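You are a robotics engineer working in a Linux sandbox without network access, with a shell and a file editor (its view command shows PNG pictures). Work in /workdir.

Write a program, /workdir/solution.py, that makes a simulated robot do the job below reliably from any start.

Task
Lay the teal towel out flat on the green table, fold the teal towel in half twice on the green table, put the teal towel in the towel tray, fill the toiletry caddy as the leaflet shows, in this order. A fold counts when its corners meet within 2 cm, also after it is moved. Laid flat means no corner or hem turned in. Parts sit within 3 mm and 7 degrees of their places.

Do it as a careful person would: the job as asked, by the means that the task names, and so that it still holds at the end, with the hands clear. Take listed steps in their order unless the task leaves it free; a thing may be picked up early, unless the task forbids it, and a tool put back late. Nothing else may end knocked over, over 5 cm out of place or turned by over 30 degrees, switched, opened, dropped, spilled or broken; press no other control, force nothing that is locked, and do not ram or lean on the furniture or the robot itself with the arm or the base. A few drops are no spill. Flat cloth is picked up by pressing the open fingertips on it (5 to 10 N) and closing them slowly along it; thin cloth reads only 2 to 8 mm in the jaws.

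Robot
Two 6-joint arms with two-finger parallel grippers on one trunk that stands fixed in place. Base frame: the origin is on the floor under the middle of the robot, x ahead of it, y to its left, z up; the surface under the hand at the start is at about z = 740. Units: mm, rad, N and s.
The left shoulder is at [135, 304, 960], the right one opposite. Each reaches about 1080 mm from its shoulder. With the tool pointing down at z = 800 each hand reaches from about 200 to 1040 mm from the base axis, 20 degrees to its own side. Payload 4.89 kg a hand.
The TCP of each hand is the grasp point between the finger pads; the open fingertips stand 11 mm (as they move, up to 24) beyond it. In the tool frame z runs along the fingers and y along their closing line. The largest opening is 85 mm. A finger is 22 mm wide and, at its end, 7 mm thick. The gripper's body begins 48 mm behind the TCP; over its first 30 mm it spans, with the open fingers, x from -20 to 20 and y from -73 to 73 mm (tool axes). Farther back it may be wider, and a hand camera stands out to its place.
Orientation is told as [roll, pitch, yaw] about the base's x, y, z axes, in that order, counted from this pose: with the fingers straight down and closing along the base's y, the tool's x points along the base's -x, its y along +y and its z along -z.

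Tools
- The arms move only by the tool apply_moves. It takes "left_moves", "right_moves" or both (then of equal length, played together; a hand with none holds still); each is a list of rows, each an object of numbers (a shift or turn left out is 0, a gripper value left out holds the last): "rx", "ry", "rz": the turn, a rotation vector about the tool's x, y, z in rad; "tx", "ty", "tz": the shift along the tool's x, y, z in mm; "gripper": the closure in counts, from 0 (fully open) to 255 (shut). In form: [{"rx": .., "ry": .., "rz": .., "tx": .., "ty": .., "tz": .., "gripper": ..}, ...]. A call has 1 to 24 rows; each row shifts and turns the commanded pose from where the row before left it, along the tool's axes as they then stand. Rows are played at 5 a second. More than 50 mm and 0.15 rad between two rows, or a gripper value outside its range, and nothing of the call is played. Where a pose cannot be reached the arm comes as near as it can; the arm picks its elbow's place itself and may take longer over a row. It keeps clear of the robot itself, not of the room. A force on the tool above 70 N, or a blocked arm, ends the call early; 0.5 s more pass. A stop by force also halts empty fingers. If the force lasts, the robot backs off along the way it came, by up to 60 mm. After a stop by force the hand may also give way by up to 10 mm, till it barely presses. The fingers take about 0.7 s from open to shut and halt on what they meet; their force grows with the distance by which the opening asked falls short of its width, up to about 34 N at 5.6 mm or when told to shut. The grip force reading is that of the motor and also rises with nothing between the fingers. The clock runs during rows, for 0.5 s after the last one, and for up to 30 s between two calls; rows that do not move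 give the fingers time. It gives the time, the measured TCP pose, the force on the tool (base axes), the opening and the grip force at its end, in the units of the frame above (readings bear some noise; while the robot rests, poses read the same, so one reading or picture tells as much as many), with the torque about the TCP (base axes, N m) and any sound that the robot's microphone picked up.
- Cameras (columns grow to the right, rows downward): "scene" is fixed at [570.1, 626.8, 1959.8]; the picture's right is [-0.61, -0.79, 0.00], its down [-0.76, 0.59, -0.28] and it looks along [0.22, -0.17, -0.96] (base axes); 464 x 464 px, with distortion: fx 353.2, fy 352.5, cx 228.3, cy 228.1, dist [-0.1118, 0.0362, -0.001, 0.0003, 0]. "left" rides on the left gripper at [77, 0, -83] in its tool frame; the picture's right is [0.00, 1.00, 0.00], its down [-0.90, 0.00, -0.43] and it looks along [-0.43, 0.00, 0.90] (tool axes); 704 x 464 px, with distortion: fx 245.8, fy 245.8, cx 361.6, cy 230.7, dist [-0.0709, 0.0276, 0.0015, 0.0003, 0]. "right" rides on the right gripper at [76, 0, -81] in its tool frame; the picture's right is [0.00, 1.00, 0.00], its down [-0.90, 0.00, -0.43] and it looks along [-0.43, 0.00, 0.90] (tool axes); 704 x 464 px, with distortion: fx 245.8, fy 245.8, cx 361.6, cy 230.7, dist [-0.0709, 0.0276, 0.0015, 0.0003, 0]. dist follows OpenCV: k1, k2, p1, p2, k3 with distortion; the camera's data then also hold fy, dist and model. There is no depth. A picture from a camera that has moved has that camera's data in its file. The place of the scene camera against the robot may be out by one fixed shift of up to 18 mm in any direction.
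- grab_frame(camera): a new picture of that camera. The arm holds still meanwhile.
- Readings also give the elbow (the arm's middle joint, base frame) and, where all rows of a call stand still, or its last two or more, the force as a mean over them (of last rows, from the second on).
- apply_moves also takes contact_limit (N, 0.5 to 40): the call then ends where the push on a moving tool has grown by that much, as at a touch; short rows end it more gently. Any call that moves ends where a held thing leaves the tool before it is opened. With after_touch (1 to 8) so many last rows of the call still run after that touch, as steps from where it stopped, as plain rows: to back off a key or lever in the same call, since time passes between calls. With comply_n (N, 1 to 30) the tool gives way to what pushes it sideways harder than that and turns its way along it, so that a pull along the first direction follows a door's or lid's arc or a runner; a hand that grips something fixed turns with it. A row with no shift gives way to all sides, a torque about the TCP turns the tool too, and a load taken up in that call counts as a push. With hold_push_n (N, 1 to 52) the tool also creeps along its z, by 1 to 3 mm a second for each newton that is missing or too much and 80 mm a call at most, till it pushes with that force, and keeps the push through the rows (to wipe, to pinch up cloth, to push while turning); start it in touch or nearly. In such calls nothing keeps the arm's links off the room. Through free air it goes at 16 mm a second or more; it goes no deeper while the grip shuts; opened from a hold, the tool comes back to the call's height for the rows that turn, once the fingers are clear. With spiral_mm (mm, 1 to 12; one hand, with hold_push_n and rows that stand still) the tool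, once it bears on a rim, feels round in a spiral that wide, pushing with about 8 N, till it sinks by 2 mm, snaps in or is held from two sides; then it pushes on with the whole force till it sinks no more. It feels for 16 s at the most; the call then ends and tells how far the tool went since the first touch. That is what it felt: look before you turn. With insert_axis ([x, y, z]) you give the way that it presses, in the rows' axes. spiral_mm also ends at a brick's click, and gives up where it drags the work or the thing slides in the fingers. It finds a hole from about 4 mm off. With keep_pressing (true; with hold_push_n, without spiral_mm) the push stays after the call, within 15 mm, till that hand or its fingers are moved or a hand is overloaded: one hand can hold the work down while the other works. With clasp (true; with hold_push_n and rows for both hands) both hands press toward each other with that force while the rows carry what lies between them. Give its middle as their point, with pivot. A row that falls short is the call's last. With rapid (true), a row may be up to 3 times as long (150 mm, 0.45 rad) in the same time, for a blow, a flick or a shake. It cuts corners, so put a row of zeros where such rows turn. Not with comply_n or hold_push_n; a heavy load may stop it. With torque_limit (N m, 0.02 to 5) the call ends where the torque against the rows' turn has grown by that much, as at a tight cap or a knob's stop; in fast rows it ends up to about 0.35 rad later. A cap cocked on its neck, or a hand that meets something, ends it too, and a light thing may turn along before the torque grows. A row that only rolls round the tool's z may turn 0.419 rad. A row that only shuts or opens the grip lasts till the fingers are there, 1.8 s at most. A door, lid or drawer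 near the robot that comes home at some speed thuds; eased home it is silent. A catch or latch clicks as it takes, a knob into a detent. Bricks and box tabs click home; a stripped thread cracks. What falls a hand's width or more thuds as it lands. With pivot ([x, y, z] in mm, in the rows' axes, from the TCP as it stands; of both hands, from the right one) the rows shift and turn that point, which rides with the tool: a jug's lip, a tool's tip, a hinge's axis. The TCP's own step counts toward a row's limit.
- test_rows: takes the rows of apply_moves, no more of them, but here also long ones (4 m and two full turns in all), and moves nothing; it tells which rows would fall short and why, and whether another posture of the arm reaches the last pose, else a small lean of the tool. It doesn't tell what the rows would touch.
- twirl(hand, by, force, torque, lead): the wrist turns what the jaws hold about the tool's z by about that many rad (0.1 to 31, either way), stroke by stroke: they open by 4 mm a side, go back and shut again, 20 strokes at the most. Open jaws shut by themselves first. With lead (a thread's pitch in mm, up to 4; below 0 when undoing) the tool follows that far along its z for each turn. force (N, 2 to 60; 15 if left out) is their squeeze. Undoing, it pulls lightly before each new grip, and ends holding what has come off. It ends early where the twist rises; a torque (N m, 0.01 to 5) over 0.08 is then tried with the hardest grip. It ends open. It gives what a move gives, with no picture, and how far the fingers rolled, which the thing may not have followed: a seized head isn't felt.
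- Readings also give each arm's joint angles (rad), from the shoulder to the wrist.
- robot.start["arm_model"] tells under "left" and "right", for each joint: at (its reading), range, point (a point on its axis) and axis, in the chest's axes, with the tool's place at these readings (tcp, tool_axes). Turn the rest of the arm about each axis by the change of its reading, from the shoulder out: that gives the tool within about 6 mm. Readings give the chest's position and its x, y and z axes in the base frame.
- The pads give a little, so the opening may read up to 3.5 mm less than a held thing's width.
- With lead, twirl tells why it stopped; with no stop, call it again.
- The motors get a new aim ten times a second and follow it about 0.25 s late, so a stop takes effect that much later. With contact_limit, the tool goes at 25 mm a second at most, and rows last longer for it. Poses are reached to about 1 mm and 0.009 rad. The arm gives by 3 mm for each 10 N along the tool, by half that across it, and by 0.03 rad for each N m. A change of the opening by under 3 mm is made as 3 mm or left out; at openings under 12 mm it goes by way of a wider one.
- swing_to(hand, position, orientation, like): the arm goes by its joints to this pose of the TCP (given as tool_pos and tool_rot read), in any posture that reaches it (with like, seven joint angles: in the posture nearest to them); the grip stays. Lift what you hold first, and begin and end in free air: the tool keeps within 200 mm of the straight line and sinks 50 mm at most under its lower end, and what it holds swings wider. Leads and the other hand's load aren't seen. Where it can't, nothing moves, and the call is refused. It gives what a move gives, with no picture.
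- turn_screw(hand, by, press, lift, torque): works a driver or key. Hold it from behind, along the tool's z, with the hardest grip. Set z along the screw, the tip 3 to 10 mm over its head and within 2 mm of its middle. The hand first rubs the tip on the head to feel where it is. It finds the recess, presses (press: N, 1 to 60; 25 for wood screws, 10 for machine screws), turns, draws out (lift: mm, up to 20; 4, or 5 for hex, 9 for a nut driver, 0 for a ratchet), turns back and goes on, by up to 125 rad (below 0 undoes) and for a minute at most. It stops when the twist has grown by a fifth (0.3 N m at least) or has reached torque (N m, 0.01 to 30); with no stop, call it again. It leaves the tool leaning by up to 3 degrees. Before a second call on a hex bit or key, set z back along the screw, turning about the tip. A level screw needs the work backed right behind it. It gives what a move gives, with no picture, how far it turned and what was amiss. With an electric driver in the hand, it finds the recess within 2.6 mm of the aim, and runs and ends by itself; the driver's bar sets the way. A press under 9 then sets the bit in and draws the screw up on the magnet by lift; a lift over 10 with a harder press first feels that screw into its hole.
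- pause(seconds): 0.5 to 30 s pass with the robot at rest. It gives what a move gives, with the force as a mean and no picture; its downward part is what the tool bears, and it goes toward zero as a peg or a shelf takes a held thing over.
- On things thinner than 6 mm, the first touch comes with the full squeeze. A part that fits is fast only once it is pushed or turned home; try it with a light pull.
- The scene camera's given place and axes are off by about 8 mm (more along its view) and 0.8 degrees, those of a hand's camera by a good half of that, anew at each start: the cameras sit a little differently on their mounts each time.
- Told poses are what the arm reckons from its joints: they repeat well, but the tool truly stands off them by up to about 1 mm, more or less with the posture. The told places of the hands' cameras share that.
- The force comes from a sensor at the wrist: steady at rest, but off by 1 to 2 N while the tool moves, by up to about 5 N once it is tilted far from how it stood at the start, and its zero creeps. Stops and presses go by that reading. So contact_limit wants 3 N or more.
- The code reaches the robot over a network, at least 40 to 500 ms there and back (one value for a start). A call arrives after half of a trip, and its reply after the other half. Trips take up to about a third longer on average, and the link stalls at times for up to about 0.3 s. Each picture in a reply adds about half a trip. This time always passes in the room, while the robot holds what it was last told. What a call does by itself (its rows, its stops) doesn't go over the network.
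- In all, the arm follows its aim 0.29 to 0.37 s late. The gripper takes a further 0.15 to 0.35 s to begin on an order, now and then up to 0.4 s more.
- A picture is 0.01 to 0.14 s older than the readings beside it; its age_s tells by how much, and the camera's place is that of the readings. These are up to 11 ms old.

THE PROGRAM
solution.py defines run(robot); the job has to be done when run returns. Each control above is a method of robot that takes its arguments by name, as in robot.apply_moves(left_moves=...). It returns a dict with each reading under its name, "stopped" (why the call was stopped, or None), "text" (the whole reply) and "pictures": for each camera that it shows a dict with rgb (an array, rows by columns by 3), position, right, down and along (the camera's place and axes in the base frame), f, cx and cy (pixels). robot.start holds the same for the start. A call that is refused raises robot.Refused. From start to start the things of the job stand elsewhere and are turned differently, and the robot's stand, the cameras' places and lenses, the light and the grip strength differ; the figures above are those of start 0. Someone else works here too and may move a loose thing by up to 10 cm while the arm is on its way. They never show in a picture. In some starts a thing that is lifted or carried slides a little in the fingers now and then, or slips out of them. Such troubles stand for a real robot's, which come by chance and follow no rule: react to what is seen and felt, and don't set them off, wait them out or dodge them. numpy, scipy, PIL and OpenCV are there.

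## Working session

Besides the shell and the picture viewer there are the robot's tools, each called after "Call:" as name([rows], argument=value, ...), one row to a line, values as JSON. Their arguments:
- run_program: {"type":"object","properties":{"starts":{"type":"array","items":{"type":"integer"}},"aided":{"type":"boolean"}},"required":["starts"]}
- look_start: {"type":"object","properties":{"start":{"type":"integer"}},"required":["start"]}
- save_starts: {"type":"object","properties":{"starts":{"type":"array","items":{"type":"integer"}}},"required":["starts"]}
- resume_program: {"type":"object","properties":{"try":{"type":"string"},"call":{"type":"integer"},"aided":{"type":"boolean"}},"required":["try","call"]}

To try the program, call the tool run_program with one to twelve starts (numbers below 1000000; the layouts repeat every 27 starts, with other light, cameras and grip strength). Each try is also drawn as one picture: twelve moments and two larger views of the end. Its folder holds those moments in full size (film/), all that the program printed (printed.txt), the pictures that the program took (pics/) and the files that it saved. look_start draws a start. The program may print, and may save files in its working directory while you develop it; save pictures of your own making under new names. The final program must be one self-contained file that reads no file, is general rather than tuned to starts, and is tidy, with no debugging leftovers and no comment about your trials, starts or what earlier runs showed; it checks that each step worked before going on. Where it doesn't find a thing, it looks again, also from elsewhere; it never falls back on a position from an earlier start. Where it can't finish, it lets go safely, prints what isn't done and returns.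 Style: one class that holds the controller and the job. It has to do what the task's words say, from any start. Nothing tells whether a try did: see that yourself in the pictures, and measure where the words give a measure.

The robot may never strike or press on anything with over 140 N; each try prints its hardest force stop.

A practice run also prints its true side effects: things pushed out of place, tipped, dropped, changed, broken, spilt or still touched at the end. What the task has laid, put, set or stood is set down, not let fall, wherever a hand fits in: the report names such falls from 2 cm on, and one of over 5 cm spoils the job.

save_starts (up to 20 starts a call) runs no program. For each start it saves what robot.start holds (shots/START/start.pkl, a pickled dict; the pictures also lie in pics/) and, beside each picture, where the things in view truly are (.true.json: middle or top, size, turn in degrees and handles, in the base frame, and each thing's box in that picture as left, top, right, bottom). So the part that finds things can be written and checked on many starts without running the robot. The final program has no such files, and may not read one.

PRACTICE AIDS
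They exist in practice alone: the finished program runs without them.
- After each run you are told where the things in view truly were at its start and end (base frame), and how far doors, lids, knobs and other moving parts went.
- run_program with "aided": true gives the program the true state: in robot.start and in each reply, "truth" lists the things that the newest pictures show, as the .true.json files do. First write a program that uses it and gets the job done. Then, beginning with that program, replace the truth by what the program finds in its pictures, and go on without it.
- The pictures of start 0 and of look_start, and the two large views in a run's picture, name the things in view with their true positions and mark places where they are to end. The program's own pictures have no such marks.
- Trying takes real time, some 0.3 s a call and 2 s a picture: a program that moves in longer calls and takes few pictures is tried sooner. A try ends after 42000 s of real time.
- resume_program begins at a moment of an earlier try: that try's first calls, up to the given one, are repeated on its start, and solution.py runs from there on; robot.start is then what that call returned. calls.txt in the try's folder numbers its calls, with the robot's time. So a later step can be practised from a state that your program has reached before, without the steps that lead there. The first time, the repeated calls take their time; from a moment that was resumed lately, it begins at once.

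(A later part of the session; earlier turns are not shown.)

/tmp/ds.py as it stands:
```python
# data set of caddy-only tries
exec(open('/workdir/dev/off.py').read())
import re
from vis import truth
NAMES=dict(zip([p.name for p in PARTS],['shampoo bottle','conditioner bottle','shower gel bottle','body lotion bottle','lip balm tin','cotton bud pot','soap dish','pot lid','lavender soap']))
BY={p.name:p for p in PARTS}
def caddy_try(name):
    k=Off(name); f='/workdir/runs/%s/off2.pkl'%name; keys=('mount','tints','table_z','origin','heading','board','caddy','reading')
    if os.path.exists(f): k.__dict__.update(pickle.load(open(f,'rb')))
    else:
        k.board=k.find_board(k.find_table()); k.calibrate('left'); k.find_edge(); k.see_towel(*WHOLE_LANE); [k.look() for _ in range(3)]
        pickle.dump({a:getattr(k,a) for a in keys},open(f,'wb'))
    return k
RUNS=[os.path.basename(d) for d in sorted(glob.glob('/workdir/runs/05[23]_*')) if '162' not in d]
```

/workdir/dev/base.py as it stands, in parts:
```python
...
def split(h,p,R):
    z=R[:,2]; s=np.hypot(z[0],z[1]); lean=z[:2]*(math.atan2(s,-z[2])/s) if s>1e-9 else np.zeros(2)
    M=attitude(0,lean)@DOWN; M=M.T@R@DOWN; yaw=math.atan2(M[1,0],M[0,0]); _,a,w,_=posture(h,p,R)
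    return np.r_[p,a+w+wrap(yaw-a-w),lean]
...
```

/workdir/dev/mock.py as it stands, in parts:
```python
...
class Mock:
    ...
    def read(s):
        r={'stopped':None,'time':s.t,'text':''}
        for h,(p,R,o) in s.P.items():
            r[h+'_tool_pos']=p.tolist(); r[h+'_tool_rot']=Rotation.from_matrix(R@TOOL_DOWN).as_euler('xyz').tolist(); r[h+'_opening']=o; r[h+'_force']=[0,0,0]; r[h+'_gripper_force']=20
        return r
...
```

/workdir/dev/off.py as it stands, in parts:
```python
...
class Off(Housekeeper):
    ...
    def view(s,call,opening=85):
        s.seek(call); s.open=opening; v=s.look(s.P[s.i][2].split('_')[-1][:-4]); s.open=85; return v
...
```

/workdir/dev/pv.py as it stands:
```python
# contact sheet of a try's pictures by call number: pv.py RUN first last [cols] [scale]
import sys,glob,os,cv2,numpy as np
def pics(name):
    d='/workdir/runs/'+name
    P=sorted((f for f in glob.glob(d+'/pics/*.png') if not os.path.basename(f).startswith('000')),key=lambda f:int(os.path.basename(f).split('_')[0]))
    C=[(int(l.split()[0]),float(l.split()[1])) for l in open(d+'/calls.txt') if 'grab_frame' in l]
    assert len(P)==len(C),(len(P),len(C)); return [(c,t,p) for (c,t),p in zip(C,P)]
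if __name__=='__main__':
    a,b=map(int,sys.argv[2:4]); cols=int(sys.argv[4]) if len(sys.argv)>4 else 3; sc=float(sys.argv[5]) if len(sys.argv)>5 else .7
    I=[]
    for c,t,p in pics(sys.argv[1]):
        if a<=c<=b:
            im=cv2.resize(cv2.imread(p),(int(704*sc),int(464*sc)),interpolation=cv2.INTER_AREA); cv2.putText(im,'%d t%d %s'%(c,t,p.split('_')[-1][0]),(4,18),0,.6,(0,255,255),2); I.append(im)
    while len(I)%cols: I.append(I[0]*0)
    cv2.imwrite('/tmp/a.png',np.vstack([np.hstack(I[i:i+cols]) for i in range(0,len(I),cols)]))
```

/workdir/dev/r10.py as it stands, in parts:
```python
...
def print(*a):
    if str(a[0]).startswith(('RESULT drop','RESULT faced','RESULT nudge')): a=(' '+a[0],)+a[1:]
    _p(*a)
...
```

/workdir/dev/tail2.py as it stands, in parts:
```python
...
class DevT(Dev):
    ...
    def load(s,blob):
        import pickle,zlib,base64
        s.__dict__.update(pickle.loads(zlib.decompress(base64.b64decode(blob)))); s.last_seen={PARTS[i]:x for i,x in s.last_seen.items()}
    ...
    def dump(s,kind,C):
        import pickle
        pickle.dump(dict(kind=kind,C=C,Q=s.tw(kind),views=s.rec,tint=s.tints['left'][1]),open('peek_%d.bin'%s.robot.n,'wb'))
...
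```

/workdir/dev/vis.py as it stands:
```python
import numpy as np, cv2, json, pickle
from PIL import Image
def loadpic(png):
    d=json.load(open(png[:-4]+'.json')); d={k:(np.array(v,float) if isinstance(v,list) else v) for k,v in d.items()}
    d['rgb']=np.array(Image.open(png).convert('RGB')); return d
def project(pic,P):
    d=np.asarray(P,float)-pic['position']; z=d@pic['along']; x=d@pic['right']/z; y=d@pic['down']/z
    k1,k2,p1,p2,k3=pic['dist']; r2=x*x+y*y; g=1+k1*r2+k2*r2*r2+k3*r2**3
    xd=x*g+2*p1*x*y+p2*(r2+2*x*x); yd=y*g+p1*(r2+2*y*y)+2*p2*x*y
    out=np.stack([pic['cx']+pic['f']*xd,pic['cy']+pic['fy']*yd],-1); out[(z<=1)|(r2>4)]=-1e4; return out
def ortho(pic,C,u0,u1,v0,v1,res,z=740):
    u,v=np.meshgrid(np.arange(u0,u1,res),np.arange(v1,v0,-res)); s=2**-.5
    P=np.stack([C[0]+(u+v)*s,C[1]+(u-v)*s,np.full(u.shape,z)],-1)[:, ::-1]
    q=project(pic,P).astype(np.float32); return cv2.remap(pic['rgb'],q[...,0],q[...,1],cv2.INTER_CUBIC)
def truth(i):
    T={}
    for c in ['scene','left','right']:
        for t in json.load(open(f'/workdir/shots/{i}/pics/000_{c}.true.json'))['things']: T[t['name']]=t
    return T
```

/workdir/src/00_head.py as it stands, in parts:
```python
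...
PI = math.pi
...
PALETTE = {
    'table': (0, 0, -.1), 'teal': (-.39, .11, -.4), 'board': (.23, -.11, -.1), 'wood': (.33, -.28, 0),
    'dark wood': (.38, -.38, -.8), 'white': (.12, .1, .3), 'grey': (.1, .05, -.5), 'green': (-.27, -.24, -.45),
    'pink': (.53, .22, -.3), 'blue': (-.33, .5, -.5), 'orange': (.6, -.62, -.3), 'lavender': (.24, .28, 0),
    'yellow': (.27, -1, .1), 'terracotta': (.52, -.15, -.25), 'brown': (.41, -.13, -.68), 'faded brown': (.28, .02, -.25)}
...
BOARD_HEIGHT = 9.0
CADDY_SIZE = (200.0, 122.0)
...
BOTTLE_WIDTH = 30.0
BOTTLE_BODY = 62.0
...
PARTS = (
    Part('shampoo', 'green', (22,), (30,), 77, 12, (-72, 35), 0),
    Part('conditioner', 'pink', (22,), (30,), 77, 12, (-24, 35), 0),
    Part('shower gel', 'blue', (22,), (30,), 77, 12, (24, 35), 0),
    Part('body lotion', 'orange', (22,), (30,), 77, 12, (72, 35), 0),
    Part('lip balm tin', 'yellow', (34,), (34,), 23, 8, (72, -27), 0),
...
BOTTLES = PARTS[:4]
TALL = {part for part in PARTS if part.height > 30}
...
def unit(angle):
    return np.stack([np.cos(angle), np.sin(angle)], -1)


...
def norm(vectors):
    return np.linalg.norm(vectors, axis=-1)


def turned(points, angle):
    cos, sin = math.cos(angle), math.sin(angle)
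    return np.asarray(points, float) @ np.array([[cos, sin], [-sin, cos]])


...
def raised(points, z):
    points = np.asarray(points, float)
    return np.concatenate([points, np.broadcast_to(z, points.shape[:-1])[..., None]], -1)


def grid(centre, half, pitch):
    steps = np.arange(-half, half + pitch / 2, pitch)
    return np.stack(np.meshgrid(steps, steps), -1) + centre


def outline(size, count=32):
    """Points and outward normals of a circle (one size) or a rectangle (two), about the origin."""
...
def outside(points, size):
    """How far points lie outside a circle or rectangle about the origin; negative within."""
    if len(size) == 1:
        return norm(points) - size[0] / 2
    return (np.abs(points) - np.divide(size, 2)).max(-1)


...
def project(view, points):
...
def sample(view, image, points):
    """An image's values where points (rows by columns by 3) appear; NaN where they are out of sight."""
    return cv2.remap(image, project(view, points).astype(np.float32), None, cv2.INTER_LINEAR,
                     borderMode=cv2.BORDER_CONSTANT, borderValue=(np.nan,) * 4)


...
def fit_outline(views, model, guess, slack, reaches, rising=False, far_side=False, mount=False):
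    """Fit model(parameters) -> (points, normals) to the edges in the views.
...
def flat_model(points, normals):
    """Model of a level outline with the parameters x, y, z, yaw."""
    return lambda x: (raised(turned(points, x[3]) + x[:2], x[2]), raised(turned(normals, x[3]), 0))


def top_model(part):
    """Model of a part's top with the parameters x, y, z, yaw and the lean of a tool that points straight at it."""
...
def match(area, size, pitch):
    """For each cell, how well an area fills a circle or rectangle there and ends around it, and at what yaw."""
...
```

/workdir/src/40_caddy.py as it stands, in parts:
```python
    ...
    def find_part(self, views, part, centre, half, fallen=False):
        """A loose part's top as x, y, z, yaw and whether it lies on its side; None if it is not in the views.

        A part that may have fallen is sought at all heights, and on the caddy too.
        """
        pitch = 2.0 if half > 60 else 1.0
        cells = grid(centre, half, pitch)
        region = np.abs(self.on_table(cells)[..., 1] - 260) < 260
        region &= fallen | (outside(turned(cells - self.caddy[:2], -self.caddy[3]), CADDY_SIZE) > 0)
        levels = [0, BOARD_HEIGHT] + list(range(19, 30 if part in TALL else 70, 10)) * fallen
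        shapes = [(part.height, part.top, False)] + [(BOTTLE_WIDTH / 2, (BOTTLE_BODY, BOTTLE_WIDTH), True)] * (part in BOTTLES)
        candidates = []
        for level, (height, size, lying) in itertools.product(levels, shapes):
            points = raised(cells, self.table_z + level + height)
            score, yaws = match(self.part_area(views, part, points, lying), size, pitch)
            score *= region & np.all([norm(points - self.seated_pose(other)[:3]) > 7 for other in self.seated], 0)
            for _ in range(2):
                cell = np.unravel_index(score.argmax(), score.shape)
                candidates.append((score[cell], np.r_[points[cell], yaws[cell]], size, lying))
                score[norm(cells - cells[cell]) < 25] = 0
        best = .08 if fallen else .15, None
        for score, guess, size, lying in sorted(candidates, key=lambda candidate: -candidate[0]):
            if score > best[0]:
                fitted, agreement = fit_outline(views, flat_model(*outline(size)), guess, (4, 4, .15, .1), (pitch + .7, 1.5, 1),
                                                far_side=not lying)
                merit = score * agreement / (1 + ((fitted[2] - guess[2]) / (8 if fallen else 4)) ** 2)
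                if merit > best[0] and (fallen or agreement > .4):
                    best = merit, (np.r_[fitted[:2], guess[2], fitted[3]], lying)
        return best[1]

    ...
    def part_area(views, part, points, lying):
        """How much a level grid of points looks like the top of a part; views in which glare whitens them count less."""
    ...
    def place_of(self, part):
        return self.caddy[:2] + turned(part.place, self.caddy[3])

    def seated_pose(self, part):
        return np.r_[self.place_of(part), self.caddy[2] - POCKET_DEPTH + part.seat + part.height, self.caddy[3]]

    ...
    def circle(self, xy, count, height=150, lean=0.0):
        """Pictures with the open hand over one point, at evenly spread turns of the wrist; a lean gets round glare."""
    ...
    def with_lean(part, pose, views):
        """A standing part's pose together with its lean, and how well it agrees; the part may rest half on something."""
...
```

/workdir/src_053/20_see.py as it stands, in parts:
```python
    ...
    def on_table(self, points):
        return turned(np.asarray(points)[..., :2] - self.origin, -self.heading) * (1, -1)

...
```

```bash
cd /workdir; cat /tmp/ed.py; python3 - <<'E'
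exec(open('/tmp/ed.py').read())
f='/workdir/src/40_caddy.py'
s=open(f).read()
a=s.index("        region = np.abs(self.on_table(cells)")
b=s.index("            for _ in range(2):\n                cell =")
s=s[:a]+'''        region = np.abs(self.on_table(cells)[..., 1] - 260) < 260
        on_caddy = outside(turned(cells - self.caddy[:2], -self.caddy[3]), CADDY_SIZE) < 0
        rests = [(self.table_z, ~on_caddy), (self.table_z + BOARD_HEIGHT, ~on_caddy)]
        if fallen:
            rests += [(self.caddy[2], on_caddy), (self.seated_pose(part)[2] - part.height, norm(cells - self.place_of(part)) < 4)]
            rests += [(self.caddy[2] + rise, .5) for rise in range(-10, 0 if part in TALL else 50, 10)]
        shapes = [(part.height, part.top, False)] + [(BOTTLE_WIDTH / 2, (BOTTLE_BODY, BOTTLE_WIDTH), True)] * (part in BOTTLES)
        candidates = []
        for (level, likelihood), (height, size, lying) in itertools.product(rests, shapes):
            points = raised(cells, level + height)
            score, yaws = match(self.part_area(views, part, points, lying), size, pitch)
            score *= likelihood * region * np.all([norm(points - self.seated_pose(other)[:3]) > 7 for other in self.seated], 0)
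'''+s[b:]
s=s.replace("best = .08 if fallen else .15, None","best = .05 if fallen else .15, None")
open(f,'w').write(s)
E
cat dev/off.py; (python3 /tmp/d2.py fallen 0 > /tmp/o0.txt 2>&1 &  python3 /tmp/d2.py fallen 1 > /tmp/o1.txt 2>&1; wait); cat /tmp/o0.txt /tmp/o1.txt
```

```text
import re
def sub(f,a,b,n=1):
    p='/workdir/src/'+f; s=open(p).read(); assert s.count(a)>=1,(f,a); open(p,'w').write(s.replace(a,b) if n==0 else s.replace(a,b,n))
def between(f,a,z,b):
    p='/workdir/src/'+f; s=open(p).read(); i=s.index(a); j=s.index(z,i) if z else len(s); open(p,'w').write(s[:i]+b+s[j:])
# offline: bearings of an unaided try from its pictures.  k=bearings('051_start110'); k.view(call)
import sys,glob,json,pickle,os
sys.path.insert(0,'/workdir/dev')
exec(''.join(open(f).read() for f in sorted(glob.glob('/workdir/src/[0-8]*.py'))))
from pv import pics
np.set_printoptions(precision=1,suppress=True,linewidth=200)
class Off(Housekeeper):
    start={}
    def __init__(s,name):
        super().__init__(s); s.P=pics(name); s.i=0; s.open=85
    def move(s,*a,**k): return True
    def park(s,h): pass
    def rise(s,*a): pass
    def withdraw(s): pass
    def fits(s,*a): return True
    def meta(s,i):
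        return {a:(np.array(b) if isinstance(b,list) else b) for a,b in json.load(open(s.P[i][2][:-3]+'json')).items()}
    def grab_frame(s,camera): return {'pictures':{camera:s.j}}
    def look(s,camera='left',load=None):
        f=s.P[s.i][2]; assert camera in f.split('/')[-1],(camera,f); j=s.j=s.meta(s.i); s.i+=1; j['rgb']=cv2.imread(f)[...,::-1].copy()
        R=Rotation.from_matrix(np.array([j['right'],j['down'],j['along']]).T@np.array([[0,1,0],[-.903,0,-.43],[-.43,0,.903]])).as_matrix()
        s.reading=dict(s.reading,**{camera+'_tool_rot':Rotation.from_matrix(R@TOOL_DOWN).as_euler('xyz'),camera+'_tool_pos':j['position']-R@(77,0,-83),camera+'_opening':s.open})
        return super().look(camera,load)
    def seek(s,call): s.i=next(i for i,p in enumerate(s.P) if p[0]>=call)
    def view(s,call,opening=85):
        s.seek(call); s.open=opening; v=s.look(s.P[s.i][2].split('_')[-1][:-4]); s.open=85; return v
def bearings(name):
    k=Off(name); f='/workdir/runs/%s/off.pkl'%name; keys=('mount','tints','table_z','origin','heading','board','caddy','reading')
    if os.path.exists(f): k.__dict__.update(pickle.load(open(f,'rb'))); k.last_seen={PARTS[i]:x for i,x in k.last_seen.items()}
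    else:
        k.get_bearings(); pickle.dump({a:getattr(k,a) for a in keys}|{'last_seen':{PARTS.index(p):x for p,x in k.last_seen.items()}},open(f,'wb'))
    return k
053_start163 362 cotton bud pot [ -1.5   0.8 -10.8] tilt 7 true 0 a 0.95 t 0.7
053_start163 434 soap dish [-1.3 -2.9 -1. ] tilt 0 true 0 a 1.10 t 0.6
053_start172 298 shampoo lying (array([962.8, -73.3, 764. ,   1.5]), True) [965.5 -73.7 755.    1.5]
053_start172 622 cotton bud pot [ -3.2   0.9 -10. ] tilt 0 true 0 a 0.99 t 0.2
053_start172 708 soap dish [-11.2   8.8  -0. ] tilt 0 true 14 a 1.10 t 0.5
053_start172 857 soap [-9.8  7.9 -6.7] tilt 10 true 14 a 0.73 t 1.0
053_start172 900 soap [-1.   0.8  6.9] tilt 33 true 14 a 0.90 t 1.0
053_start172 944 soap [-1.3  1.7  8. ] tilt 38 true 14 a 0.92 t 1.0
053_start177 398 cotton bud pot [ 3.7 -3.9  2.5] tilt 18 true 0 a 0.96 t 0.6
053_start184 226 shower gel lying (array([733. , 229.8, 783.9,   2.8]), True) [733.2 231.8 783.9   2.8]
053_start184 366 lip balm tin [ 1.6  1.1 -8.9] tilt 15 true 34 a 0.91 t 0.9
053_start164 164 shower gel lying (array([631.6,  12.2, 773.4,   2.6]), True) [632.8  14.7 763.4   2.6]
053_start164 337 cotton bud pot [-2.7 -2.5 -0.6] tilt 0 true 0 a 1.01 t 0.2
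053_start164 385 soap dish [-8.3  3.9 -6.6] tilt 0 true 21 a 1.07 t 0.6
053_start164 405 soap dish [-0.9 -3.2 -0.8] tilt 22 true 21 a 0.98 t 0.7
053_start164 425 soap dish [-7.1  2.9  3.5] tilt 22 true 21 a 0.98 t 0.7
053_start164 445 soap dish [-3.  -0.3 -0.4] tilt 18 true 21 a 0.98 t 0.7
053_start164 465 soap dish [-0.4 -0.2 -0.8] tilt 16 true 16 a 0.97 t 0.9
053_start164 538 pot lid [-3.5 -1.6 -0.6] tilt 0 true 0 a 0.94 t 0.8
053_start164 588 soap NONE 0
053_start164 610 soap [-6.4 -6.9  1.6] tilt 6 true 0 a 0.97 t 0.7
053_start164 632 soap [-4.4 -4.4  2.1] tilt 10 true 0 a 0.94 t 0.9
053_start168 354 body lotion lying (array([ 679.9, -300.6,  763.3,    2.6]), True) [ 678.1 -305.2  763.3    2.6]
053_start168 439 body lotion lying (array([ 679.3, -304.6,  763.3,    2.6]), True) [ 675.2 -308.3  763.3    2.4]
053_start168 592 soap dish [-1.   1.2 -4.7] tilt 0 true 7 a 1.10 t 0.6
053_start171 390 cotton bud pot [-2.9 -0.8 -0.3] tilt 0 true 0 a 0.81 t 1.0
053_start171 539 soap [-25.2  22.   -0.3] tilt 0 true 0 a 0.77 t 1.3
053_start174 405 cotton bud pot [  1.4   3.  -12.6] tilt 0 true 26 a 0.99 t 0.2
053_start174 444 cotton bud pot [  1.6   2.9 -12.6] tilt 0 true 26 a 1.03 t 0.2
053_start174 483 cotton bud pot [  1.5   3.2 -12.6] tilt 0 true 26 a 1.06 t 0.2
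053_start174 520 cotton bud pot [  1.4   3.1 -12.6] tilt 0 true 26 a 1.06 t 0.2
053_start174 559 cotton bud pot [  1.5   2.8 -12.6] tilt 0 true 26 a 1.06 t 0.2
053_start174 744 soap [ 1.8 -0.1 -9.6] tilt 0 true 0 a 0.50 t 1.2
053_start180 582 soap [ 0.4 -0.2 -0.8] tilt 0 true 0 a 0.50 t 1.2
```

```bash
cd /workdir; cat > /tmp/d3.py <<'E'
exec(open('/tmp/ds.py').read())
cases=[a.split(':') for a in sys.argv[1:]]
rows=[]
for st,cc in cases:
    name='053_start'+st; k=caddy_try(name); L=open('/workdir/runs/%s/log.txt'%name).read().split('\n'); cur=None
    for l in L:
        m=re.search(r'  caddy True \S+ \[(.*?)\]',l)
        if m: k.caddy=k.caddy+np.array(m.group(1).split(),float)/[1,1,1,57.3]
        if 'seat True' in l: k.seated.add(cur)
        m=re.match(r'#(\d+) t\d+ inspect (.*?) \[(.*?)\] (lying)?.*array\(\[(.*?)\]\), (\S+), (\d+)',l)
        if not m: continue
        part=cur=BY[m.group(2)]; c=int(m.group(1))
        if c!=int(cc): continue
        print(l)
        pose=np.array(m.group(3).split(),float); T=pose[:3]-np.array(m.group(5).split(','),float)
        views=[k.view(c) for c in [p[0] for p in k.P if p[0]<=c][-3:]]
        r=k.find_part(views,part,pose[:2]+(4,-3),50,True); print(r,T,k.table_z)
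        p=k.with_lean(part,r[0],views)[0] if r else np.r_[T,0,0,0]
        row=[]
        for v in views:
            c0=project(v,T).round().astype(int); im=cv2.copyMakeBorder(v['rgb'],100,100,100,100,0)[c0[1]+40:c0[1]+160,c0[0]+40:c0[0]+160]
            im=cv2.resize(im,None,fx=2.5,fy=2.5,interpolation=cv2.INTER_CUBIC)
            for q in (project(v,top_model(part)(p)[0])-c0+60.5)*2.5: cv2.circle(im,tuple(int(x) for x in q),1,(255,0,0),-1)
            row.append(im)
        rows.append(np.hstack(row)); break
if len(rows)%2: rows.append(rows[0]*0)
cv2.imwrite('/tmp/a.png',np.vstack([np.hstack(rows[i:i+2]) for i in range(0,len(rows),2)])[...,::-1])
E
python3 /tmp/d3.py 172:708 172:622 163:362 164:588 171:539 174:744 174:405 164:385
```

```text
#708 t1601 inspect soap dish [753.1   2.5 779.    0.8]  (array([  0.1,  -1.5, -10. ]), -136.0, 14)
(array([741.8,  12.8, 789. ,   0.8]), False) [753.   4. 789.] 739.9741446482791
#622 t1410 inspect cotton bud pot [681.4 -30.4 819.    0. ]  (array([-1.6, -2.4, -0. ]), -132.0, 0)
(array([679.8, -27.1, 809. ,  -0. ]), False) [683. -28. 819.] 739.9741446482791Traceback (most recent call last):
  File "/tmp/d3.py", line 22, in <module>
    im=cv2.resize(im,None,fx=2.5,fy=2.5,interpolation=cv2.INTER_CUBIC)
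cv2.error: OpenCV(4.12.0) /io/opencv/modules/imgproc/src/resize.cpp:4208: error: (-215:Assertion failed) !ssize.empty() in function 'resize'
```

View /tmp/a.png

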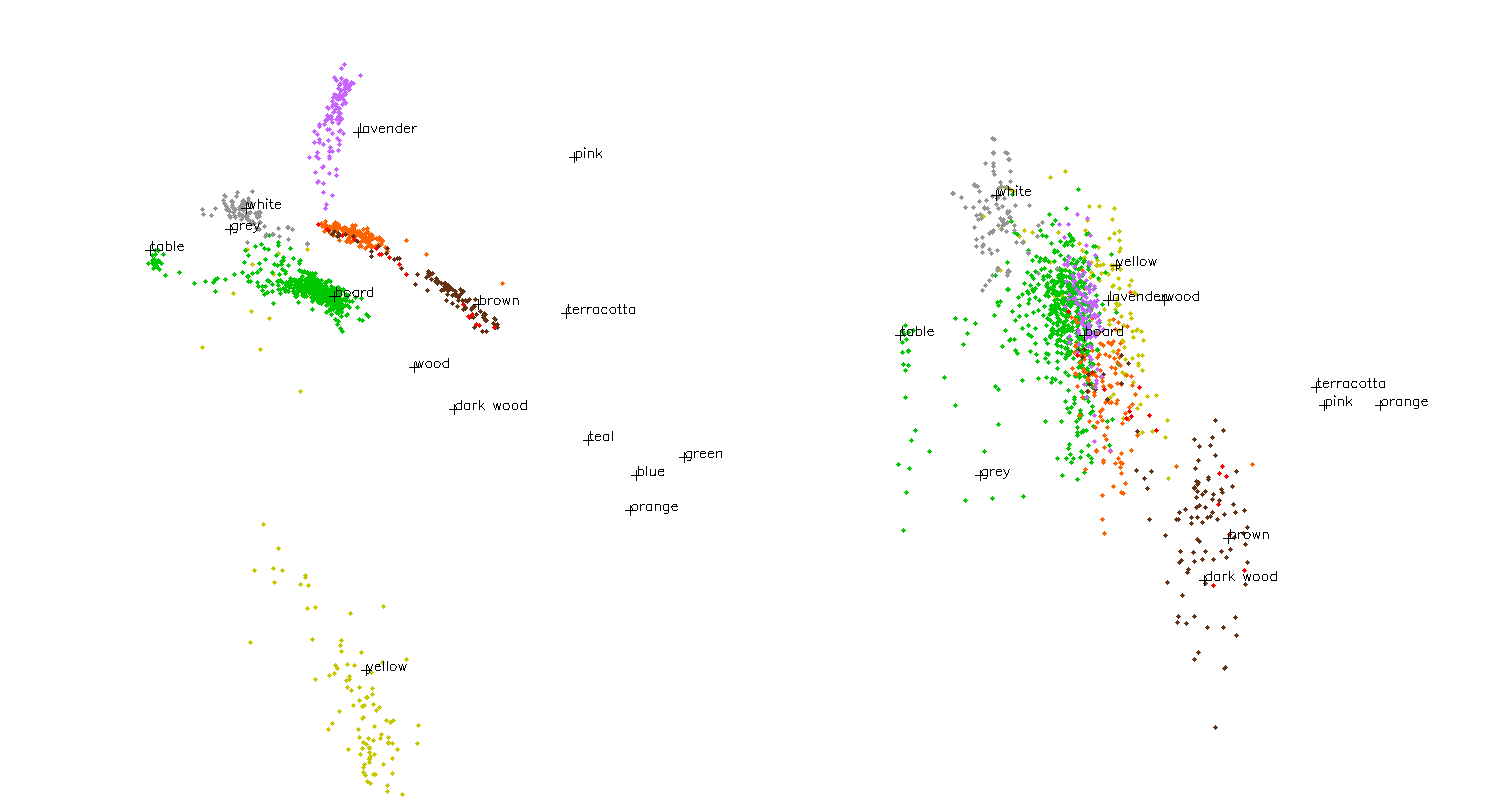

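```bash
cd /workdir; grep -n "drop" runs/053_start172/log.txt | head -3; grep -c "RESULT drop" runs/053_start172/printed.txt; grep -n "left the tool" runs/053_start172/log.txt | head -12; python3 - <<'E'
import sys; sys.path.insert(0,'/workdir/dev')
from pv import pics
print([p[0] for p in pics('053_start172') if 580<p[0]<730])
E
sed -n 1,60p dev/tail1.py
```

```text
9: RESULT drop shampoo t87
35: RESULT drop conditioner t703
51: RESULT drop shower gel t855
0
10:    #45 the held thing left the tool | 
36:    #321 the held thing left the tool | 
52:    #386 the held thing left the tool | 
67:    #440 the held thing left the tool | 
82:    #511 the held thing left the tool | 
94:    #583 the held thing left the tool | 
111:    #660 the held thing left the tool | 
130:    #817 the held thing left the tool | 
[584, 593, 595, 597, 600, 602, 604, 606, 608, 610, 612, 614, 616, 618, 620, 622, 624, 626, 628, 633, 638, 651, 653, 655, 660, 665, 672, 674, 676, 678, 680, 682, 684, 686, 688, 690, 692, 694, 696, 698, 700, 703, 705, 707, 709, 711, 713, 715, 720, 725, 727, 729]


# ======================= dev harness
import builtins
def print(*a):
    with open('log.txt','a') as f: builtins.print(*a,file=f)
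    if str(a[0]).startswith(('RESULT','FAILED','Trying')): builtins.print(*a)
np.set_printoptions(precision=1,suppress=True,linewidth=200)
NAMES=dict(zip([p.name for p in PARTS],['shampoo bottle','conditioner bottle','shower gel bottle','body lotion bottle','lip balm tin','cotton bud pot','soap dish','pot lid','lavender soap']))
class Spy:
    def __init__(s,r): s.r=r; s.start=r.start; s.truth={t['name']:t for t in r.start.get('truth') or []}; s.Refused=r.Refused; s.n=0; s.pics=0; s.was={}; s.watch=True; s.hard=''; s.time=0
    def __getattr__(s,name):
        def call(**kw):
            r=getattr(s.r,name)(**kw); s.n+=1; s.time=r.get('time',s.time)
            for t in r.get('truth') or []:
                s.truth[t['name']]=t
                if s.watch and t['name']!='teal towel' and ('centre' in t or 'top' in t):
                    t=dict(t,centre=t.get('centre',t.get('top')))
                    o=s.was.setdefault(t['name'],t)
                    if norm(np.subtract(t['centre'],o['centre']))>3: print('RESULT MOVED #%d'%s.n,t['name'],np.subtract(t['centre'],o['centre']).round().tolist()); s.was[t['name']]=t
            if 'left_tool_pos' in r:
                extra=[l for l in r['text'].split('chest axes')[-1].split('\n')[1:] if l and 'changed by as much' not in l and 'stops so far' not in l]
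                extra+=[l for l in r['text'].split('\n') if 'out of reach' in l]
                hard=[l for l in extra if 'hardest press' in l]; extra=[l for l in extra if 'hardest press' not in l]
                if hard and hard[0]!=s.hard: s.hard=hard[0]; print('RESULT #%d'%s.n,hard[0])
                if extra or (r['stopped'] and not kw.get('contact_limit')): print('    #%d'%s.n,str(r['stopped'])[:70],'|',' | '.join(extra)[:260])
            return r
        return call
_fit=fit_outline; LASTFIT=[None]
def fit_outline(*a,**k):
    r=_fit(*a,**k); LASTFIT[0]=r; return r
class Dev(Housekeeper):
    def T(s,n): return s.robot.truth.get(NAMES.get(n,n))
    def say(s,*a): print('#%d t%d'%(s.robot.n,s.robot.time),*a)
    def inspect(s,part):
        r=super().inspect(part); t=s.T(part.name)
        s.say('inspect',part.name,r[0],'lying' if r[1] else '', (np.r_[r[0][:2]-t['centre'][:2],r[0][2]-t['foot_top_z'][1]],t['yaw'],t['tilt']) if t else ''); return r
    def take(s,part,pose,yaw):
        r=super().take(part,pose,yaw); s.say(' take',r,'check',LASTFIT[0][0][:2]-pose[:2],'%.2f'%LASTFIT[0][1],'at',s.pose('left')[0]-pose[:3],'open',s.opening('left'),s.reading['left_gripper_force']); return r
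    def settle(s,point,axes,drop):
        n=s.robot.n; super().settle(point,axes,drop); p,R=s.pose('left'); s.say('  settle',s.robot.n-n,point-p-drop*R[:,2])
    def track_caddy(s,views):
        old=s.caddy.copy(); r=super().track_caddy(views); s.say('  caddy',r,'%.2f'%LASTFIT[0][1],(s.caddy-old)*[1,1,1,57.3]); return r
    def seat(s,part,axes,drop,offset):
        r=super().seat(part,axes,drop,offset); p,R=s.pose('left')
        s.say(' seat',r,'foot over caddy top %.1f'%(p[2]-drop-s.caddy[2]),'xy',(p+drop*R[:,2])[:2]-s.place_of(part),'F',s.reading['left_force'],'open',s.opening('left')); return r
    def report(s):
        c=s.T('toiletry caddy')
        if not c: return
        a=math.radians(c['yaw']); print('caddy',c['centre'],c['yaw'],c['tilt'])
        for p in PARTS:
            t=s.T(p.name); print('  %-15s'%p.name,turned(np.subtract(t['centre'][:2],c['centre'][:2]),-a)-p.place,t['foot_top_z'],'yaw',wrap(t['yaw']-c['yaw'],360),'tilt',t['tilt'])
```

```bash
cd /workdir; for f in /tmp/d2.py /tmp/d3.py; do sed -i 's/; cur=None/; cur=None; drops=0/; s/        if .seat True. in l: k.seated.add(cur)/        drops+="RESULT drop" in l\n&/; s/p\[0\]<=c\]/p[0]<=c+drops]/' $f; done; (python3 /tmp/d2.py fallen 0 > /tmp/o0.txt 2>&1 &  python3 /tmp/d2.py fallen 1 > /tmp/o1.txt 2>&1; wait); cat /tmp/o0.txt /tmp/o1.txt
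```

```text
053_start163 362 cotton bud pot [-2.7  0.6  2.8] tilt 8 true 0 a 0.89 t 0.8
053_start166 93 shampoo lying (array([634.9, 278.2, 763.6,   2.3]), True) [633.4 279.8 763.6   2.3]
053_start172 298 shampoo lying (array([961.6, -72.5, 764. ,   1.5]), True) [965.5 -73.7 755.    1.5]
053_start172 708 soap dish [ 1.7 -0.7  1.3] tilt 18 true 14 a 0.88 t 1.2
053_start172 857 soap [1.  0.2 4.2] tilt 16 true 14 a 0.92 t 1.0
053_start172 900 soap [ 0.8 -0.5  6.2] tilt 21 true 14 a 0.90 t 1.0
053_start172 944 soap [ 0.9 -0.2  6.2] tilt 21 true 14 a 0.90 t 1.0
053_start184 366 lip balm tin [ 0.6  1.4 -2.9] tilt 31 true 34 a 0.91 t 0.9
053_start164 385 soap dish [ -0.4  -2.3 -15.6] tilt 0 true 21 a 0.71 t 1.0
053_start164 405 soap dish [ 0.6  1.3 -1.9] tilt 22 true 21 a 0.74 t 1.0
053_start164 425 soap dish [ 0.7  1.1 -2.4] tilt 21 true 21 a 0.71 t 1.0
053_start164 445 soap dish [-0.7 -0.8 -0.2] tilt 21 true 21 a 1.00 t 0.7
053_start164 465 soap dish [-0.5 -0.7 -0.3] tilt 17 true 16 a 1.00 t 0.7
053_start164 632 soap [-0.  -1.5  1.3] tilt 9 true 0 a 0.93 t 1.0
053_start168 354 body lotion lying (array([ 679.1, -305.2,  754.3,    2.6]), True) [ 678.1 -305.2  763.3    2.6]
053_start168 439 body lotion lying (array([ 677.5, -305.1,  763.3,    2.6]), True) [ 675.2 -308.3  763.3    2.4]
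053_start168 592 soap dish [-0.1  0.7 -0.6] tilt 8 true 7 a 1.00 t 0.6
053_start171 390 cotton bud pot [-1.2 -1.2  2.2] tilt 3 true 0 a 0.92 t 0.9
053_start174 405 cotton bud pot [ 1.6  0.9 -2. ] tilt 20 true 26 a 0.73 t 0.9
053_start174 444 cotton bud pot [  3.2   2.9 -12.6] tilt 0 true 26 a 0.80 t 1.0
053_start174 483 cotton bud pot [1.1 3.1 0.1] tilt 19 true 26 a 0.76 t 1.1
053_start174 520 cotton bud pot [ 7.3  7.9 -2.6] tilt 0 true 26 a 0.71 t 1.0
053_start174 559 cotton bud pot [ 0.7 -0.1 -1.5] tilt 24 true 26 a 0.89 t 1.0
```

```bash
cd /workdir; time (python3 /tmp/d2.py first 0 > /tmp/o0.txt 2>&1 &  python3 /tmp/d2.py first 1 > /tmp/o1.txt 2>&1; wait); cat /tmp/o0.txt /tmp/o1.txt; grep -h FAILED runs/053_*/log.txt /dev/null -H
```

```text
052_start116 71 conditioner NONE 0
052_start116 107 shower gel NONE 0
052_start116 142 body lotion NONE 0
052_start116 173 lip balm tin [-1.4 -0.   1.5] tilt 10 true 0 a 0.91 t 0.6
052_start161 291 soap [ 1.5 -0.4  2.4] tilt 2 true 0 a 0.93 t 0.6
053_start172 504 lip balm tin [-1.5  0.   2.3] tilt 12 true 0 a 0.95 t 0.4
052_start117 175 lip balm tin [-1.3  0.3  0.8] tilt 9 true 0 a 1.00 t 0.2
052_start148 193 lip balm tin [-1.   1.   2.3] tilt 13 true 0 a 0.98 t 0.2
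052_start158 229 lip balm tin [ -1.9  -1.6 -14.4] tilt 0 true 27 a 0.96 t 0.3
052_start30 174 lip balm tin [-2.1  0.2  3.2] tilt 13 true 0 a 0.94 t 0.6
053_start164 489 pot lid [-1.1 -0.5  4.9] tilt 13 true 0 a 0.93 t 0.7
053_start164 563 soap [-0.2 -0.3  3.1] tilt 6 true 0 a 1.00 t 0.2
runs/053_start163/log.txt:FAILED soap the soap was not found #556 [-339.  293.] [772.0, 791.0] 0
runs/053_start166/log.txt:FAILED pot lid the pot lid was not found #561 [-340.  280.] [809.0, 826.0] 0
runs/053_start166/log.txt:FAILED soap the soap was not found #629 [-264.  294.] [772.0, 791.0] 0
runs/053_start168/log.txt:FAILED shower gel the shower gel was not found #269 [-519. 1044.] [-1.0, 31.0] 90
runs/053_start168/log.txt:FAILED body lotion attempts #446 [-530.  469.] [738.0, 772.0] 90
runs/053_start168/log.txt:FAILED soap the soap was not found #738 [-265.  299.] [772.0, 791.0] 0
runs/053_start169/log.txt:FAILED soap the soap was not found #591 [-283.  286.] [771.0, 800.0] 20
runs/053_start172/log.txt:FAILED shampoo attempts #303 [-110.  504.] [739.0, 771.0] 90
runs/053_start172/log.txt:FAILED lip balm tin the lip balm tin was not found #553 [-335.  285.] [769.0, 792.0] 0
runs/053_start172/log.txt:FAILED soap dish the soap dish was not found #753 [-201.  295.] [759.0, 789.0] 14
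runs/053_start172/log.txt:FAILED pot lid the pot lid was not found #799 [-266.   74.] [749.0, 766.0] 0
runs/053_start174/log.txt:FAILED pot lid the pot lid was not found #716 [-368.  242.] [758.0, 791.0] 19
runs/053_start177/log.txt:FAILED soap the soap was not found #579 [-240.  325.] [772.0, 791.0] 0
runs/053_start180/log.txt:FAILED pot lid the pot lid was not found #552 [-338.  298.] [802.0, 819.0] 0
runs/053_start184/log.txt:FAILED cotton bud pot the cotton bud pot was not found #516 [-251.  365.] [753.0, 817.0] 73
runs/053_start184/log.txt:FAILED pot lid the pot lid was not found #637 [-260.  327.] [766.0, 814.0] 90
runs/053_start184/log.txt:FAILED soap the soap was not found #700 [-320.  361.] [767.0, 806.0] 158
real	1m26.048s
user	2m37.324s
sys	0m3.809s
```

```bash
cd /workdir; cat > /tmp/d4.py <<'E'
exec(open('/tmp/ds.py').read())
import time
out=[]
for name in RUNS[int(sys.argv[1])::2]:
    k=caddy_try(name); L=open('/workdir/runs/%s/log.txt'%name).read().split('\n'); seen=set(); cur=None; drops=0
    for l in L:
        m=re.search(r'  caddy True \S+ \[(.*?)\]',l)
        if m: k.caddy=k.caddy+np.array(m.group(1).split(),float)/[1,1,1,57.3]
        drops+="RESULT drop" in l
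        if 'seat True' in l: k.seated.add(cur)
        m=re.match(r'#(\d+) t\d+ inspect (.*?) \[(.*?)\] (lying)?.*array\(\[(.*?)\]\), (\S+), (\d+)',l)
        if not m: continue
        part=cur=BY[m.group(2)]; first=part not in seen; seen.add(part)
        if part in BOTTLES: continue
        pose=np.array(m.group(3).split(),float); T=pose[:3]-np.array(m.group(5).split(','),float); tilt=int(m.group(7))%180; c=int(m.group(1))
        views=[k.view(c) for c in [p[0] for p in k.P if p[0]<=c+drops][-3:]]
        r=k.find_part(views,part,pose[:2]+(4,-3),50,not first)
        if r is None: print(name,c,part.name,'NONE',tilt); continue
        pose=r[0]; a0=fit_outline(views, top_model(part), np.r_[pose,0,0], (4, 4, .15, .1, .001, .001), (1.5, 1), far_side=True)[1]
        fits=[fit_outline(views, top_model(part), np.r_[pose, lean], (4, 4, 6, .2, .4, .4), (5, 3, 2, 1.5, 1), far_side=True) for lean in [(0, 0), *.4 * unit(np.arange(6) * PI / 3)]]
        old=fit_outline(views, top_model(part), np.r_[pose,0,0], (4, 4, 4, .1, .4, .4), (3, 2, 1.5, 1), far_side=True)
        f,a=max(fits,key=lambda x:x[1])
        out.append((name,c,part.name,first,tilt,a0,a,norm(f[4:])*57.3,f[2]-pose[2],old[1],norm(old[0][4:])*57.3,old[0][2]-pose[2]))
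pickle.dump(out,open('/tmp/d4_%s.pkl'%sys.argv[1],'wb'))
E
(python3 /tmp/d4.py 0 &  python3 /tmp/d4.py 1; wait); python3 - <<'E'
import pickle
o=pickle.load(open('/tmp/d4_0.pkl','rb'))+pickle.load(open('/tmp/d4_1.pkl','rb'))
print(len(o))
for r in sorted(o,key=lambda r:(r[4]>0,r[2])):
    if r[4] or r[7]>7: print('%s %d %-15s %d true %2d a0 %.2f a %.2f tilt %2.0f dz %4.1f | old a %.2f tilt %2.0f dz %4.1f'%r)
E
sed -n 1,30p runs/052_start116/log.txt
```

```text
181
052_start147 228 cotton bud pot  1 true  0 a0 0.95 a 0.89 tilt 15 dz -0.9 | old a 0.80 tilt 15 dz -1.3
053_start163 329 cotton bud pot  1 true  0 a0 0.98 a 0.78 tilt 11 dz -1.0 | old a 0.72 tilt 13 dz -1.1
053_start163 362 cotton bud pot  0 true  0 a0 0.79 a 0.89 tilt  8 dz  0.9 | old a 0.81 tilt  3 dz -1.4
052_start116 173 lip balm tin    1 true  0 a0 0.69 a 0.91 tilt 10 dz -1.4 | old a 0.87 tilt 10 dz -1.4
052_start137 178 lip balm tin    1 true  0 a0 0.79 a 0.89 tilt 15 dz -0.9 | old a 0.84 tilt 16 dz -0.8
052_start147 178 lip balm tin    1 true  0 a0 0.97 a 0.98 tilt  8 dz -1.4 | old a 0.97 tilt  8 dz -1.4
053_start163 278 lip balm tin    1 true  0 a0 0.92 a 0.94 tilt 10 dz -1.0 | old a 0.91 tilt 10 dz -1.0
053_start163 299 lip balm tin    0 true  0 a0 0.87 a 0.92 tilt  8 dz -1.5 | old a 0.92 tilt  8 dz -1.5
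053_start172 504 lip balm tin    1 true  0 a0 0.69 a 0.97 tilt 13 dz -1.5 | old a 0.95 tilt 12 dz -1.6
053_start184 322 lip balm tin    1 true  0 a0 0.89 a 0.96 tilt 16 dz  0.1 | old a 0.92 tilt  6 dz -0.6
052_start117 175 lip balm tin    1 true  0 a0 0.82 a 1.00 tilt 10 dz -1.7 | old a 0.98 tilt  9 dz -1.6
052_start148 193 lip balm tin    1 true  0 a0 0.82 a 0.98 tilt 14 dz -1.2 | old a 0.90 tilt 11 dz -1.4
052_start30 174 lip balm tin    1 true  0 a0 0.68 a 0.94 tilt 14 dz -0.6 | old a 0.94 tilt 14 dz -0.9
053_start164 286 lip balm tin    0 true  0 a0 0.95 a 0.92 tilt 10 dz -0.1 | old a 0.92 tilt  7 dz -0.5
053_start164 489 pot lid         1 true  0 a0 0.83 a 0.93 tilt 13 dz  0.7 | old a 0.94 tilt  2 dz -0.3
053_start164 632 soap            0 true  0 a0 0.81 a 0.93 tilt  9 dz -1.0 | old a 0.93 tilt  9 dz -1.0
053_start168 679 soap            1 true  0 a0 0.88 a 0.89 tilt 14 dz  0.3 | old a 1.00 tilt  1 dz  0.5
052_start116 239 soap dish       1 true  0 a0 0.94 a 0.74 tilt 10 dz -5.2 | old a 0.94 tilt  2 dz  0.5
052_start147 255 soap dish       1 true  0 a0 1.00 a 0.86 tilt 11 dz -1.7 | old a 1.00 tilt  2 dz  0.1
053_start169 465 soap dish       0 true  0 a0 1.00 a 0.72 tilt 14 dz -2.8 | old a 1.00 tilt  1 dz  0.1
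053_start172 649 soap dish       1 true  0 a0 0.99 a 0.88 tilt 15 dz -2.4 | old a 0.99 tilt  1 dz  0.3
052_start148 238 soap dish       1 true  0 a0 1.00 a 0.81 tilt 17 dz -2.4 | old a 1.00 tilt  2 dz  0.2
052_start158 300 soap dish       0 true  0 a0 1.00 a 0.89 tilt 11 dz -9.2 | old a 1.00 tilt  1 dz -0.2
053_start174 596 soap dish       1 true  0 a0 1.00 a 0.83 tilt 15 dz -1.5 | old a 1.00 tilt  2 dz  0.8
053_start174 405 cotton bud pot  0 true 26 a0 0.54 a 0.73 tilt 21 dz -6.5 | old a 0.74 tilt 15 dz -4.0
053_start174 444 cotton bud pot  0 true 26 a0 0.70 a 0.58 tilt 18 dz -3.5 | old a 0.68 tilt  2 dz -1.7
053_start174 483 cotton bud pot  0 true 26 a0 0.56 a 0.76 tilt 20 dz -4.1 | old a 0.76 tilt 16 dz -3.7
053_start174 520 cotton bud pot  0 true 26 a0 0.61 a 0.70 tilt 24 dz -3.5 | old a 0.67 tilt 12 dz -4.7
053_start174 559 cotton bud pot  0 true 26 a0 0.58 a 0.89 tilt 24 dz -7.1 | old a 0.74 tilt 15 dz -4.2
053_start184 366 lip balm tin    0 true 34 a0 0.71 a 0.91 tilt 32 dz  4.4 | old a 0.88 tilt 31 dz  4.3
052_start158 229 lip balm tin    1 true 27 a0 0.86 a 1.00 tilt 25 dz  4.4 | old a 1.00 tilt 24 dz  4.3
053_start172 857 soap            0 true 14 a0 0.68 a 0.92 tilt 16 dz  7.7 | old a 0.69 tilt 11 dz  6.1
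053_start172 900 soap            0 true 14 a0 0.68 a 0.90 tilt 22 dz  8.6 | old a 0.75 tilt 10 dz  5.1
053_start172 944 soap            0 true 14 a0 0.70 a 0.90 tilt 21 dz  8.8 | old a 0.70 tilt  2 dz  2.7
053_start172 708 soap dish       0 true 14 a0 0.72 a 0.88 tilt 18 dz  1.6 | old a 0.74 tilt  5 dz -1.9
053_start164 385 soap dish       0 true 21 a0 0.61 a 0.69 tilt 22 dz  2.1 | old a 1.00 tilt 22 dz  6.4
053_start164 405 soap dish       0 true 21 a0 0.61 a 0.74 tilt 22 dz  2.3 | old a 1.00 tilt 22 dz  6.7
053_start164 425 soap dish       0 true 21 a0 0.50 a 0.71 tilt 21 dz  2.1 | old a 1.00 tilt 22 dz  6.6
053_start164 445 soap dish       0 true 21 a0 0.61 a 1.00 tilt 21 dz  6.5 | old a 1.00 tilt 21 dz  6.5
053_start164 465 soap dish       0 true 16 a0 0.57 a 1.00 tilt 17 dz  5.2 | old a 0.91 tilt 16 dz  2.1
053_start168 592 soap dish       0 true  7 a0 0.71 a 1.00 tilt  8 dz -0.3 | old a 1.00 tilt  8 dz -0.3
#15 t26 cal left [ 655.8  150.4  768.8 -135.1] [-1.8 -1.9  0.4 -0.1 -0.2 -0.3] 0.96
#23 t41 SEE (89,301,3) (-47,243,2) (-109,279,9) (129,129,6) open 0.26 top 68
      area 0.259 box (210,211) room 106 (-88,153)f18 (-112,285)f31 (-35,282)f25 (67,307)f21 (86,295)f32 (83,306)f22 (109,239)f26 (108,243)f30 (131,130)f5 (40,98)f16
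#30 t54   caddy True 0.98 [-0.3 -0.2 -0.  -0. ]
#38 t73 inspect shampoo [634.  283.9 825.8  -0.2]  (array([-0. , -0.1, -0.2]), -135.0, 0)
#38 t73   label err 0
#40 t78   settle 1 [-0.1  0.1 -0.4]
#43 t82  take True check [-0.4  0.4] 0.75 at [ 0.4 -0.3 12.8] open 22.1 21.7
#45 t88  bring True
#46 t88   caddy True 0.97 [0.3 0.3 0.  0.1]
#48 t91  bring True
#51 t96   settle 3 [-0.4 -0.1  0.1]
#52 t99  seat True foot over caddy top -9.9 xy [ 0.9 -0.6] F [1.0, 0.0, 1.2] open 22.1
#54 t102 face shampoo
#63 t117   caddy True 0.91 [ 0.   0.3  0.4 -0.1]
#63 t117   label err 1
faced shampoo 9 yaw -1.0
#71 t131 inspect conditioner [511.8 189.9 825.8   0. ]  (array([-0.2, -0.1, -0.2]), 63.0, 0)
#71 t131   label err 3
#75 t143   settle 2 [-0.3 -0.2  0. ]
#78 t148  take True check [ 0.4 -0.2] 0.79 at [-0.2  0.1 12.4] open 22.1 22.2
#81 t158  bring True
#82 t158   caddy True 0.94 [-0.1 -0.1 -0.4  0. ]
#84 t161  bring True
#87 t166   settle 3 [-0.2  0.3  0.1]
#88 t169  seat True foot over caddy top -10.2 xy [-0.2 -0.3] F [0.5, 0.3, 1.0] open 22.1
#90 t172 face conditioner
#99 t187   caddy True 0.87 [ 0.1  0.  -0.  -0. ]
#99 t187   label err 0
faced conditioner 9 yaw -3.0
```

```bash
cd /workdir; cat > /tmp/d5.py <<'E'
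exec(open('/tmp/ds.py').read())
k=caddy_try('052_start116'); print(k.caddy,k.mount['left'],k.tints['left'],k.origin,k.heading)
views=[k.view(c) for c in [p[0] for p in k.P if p[0]<=71][-4:]]
part=PARTS[1]; pts=raised(grid((511.8,189.9),50,1),825.8)
a=k.part_area(views,part,pts,False); print(match(a,part.top,1)[0].max(),k.on_table(pts[50,50]))
print(k.find_part(views,part,np.array((515.8,186.9)),50))
for v in views:
    print(sample(v,v['tint'],pts[48:52,48:52]).mean((0,1))*100, list(PALETTE)[int(sample(v,v['label'].astype(np.float32),pts[50:51,50:51])[0,0])])
print(fit_outline(views, flat_model(*outline(part.top)), np.r_[pts[50,50],0], (4, 4, .15, .1), (1.7, 1.5, 1),far_side=True))
cv2.imwrite('/tmp/a.png',np.vstack([np.hstack([v['rgb'] for v in views[i:i+2]]) for i in (0,2)])[...,::-1])
E
python3 /tmp/d5.py
```

```text
[655.8 150.4 768.8  -2.4] [-1.8 -1.9  0.4 -0.  -0.  -0. ] (np.int64(530), array([-0.2, -0. ,  5.5], dtype=float32)) [653.5 606.5] 0.7856015095151893
0.03478380909285872 [-394.8  194.4]
None
[19.7  1.4  8.9] faded brown
[19.7  1.4  8.9] faded brown
[19.6  1.4  8.8] faded brown
[19.7  1.4  8.8] faded brown
(array([511.8, 189.9, 824.9,  -0. ]), np.float64(0.8157894736842105))
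```

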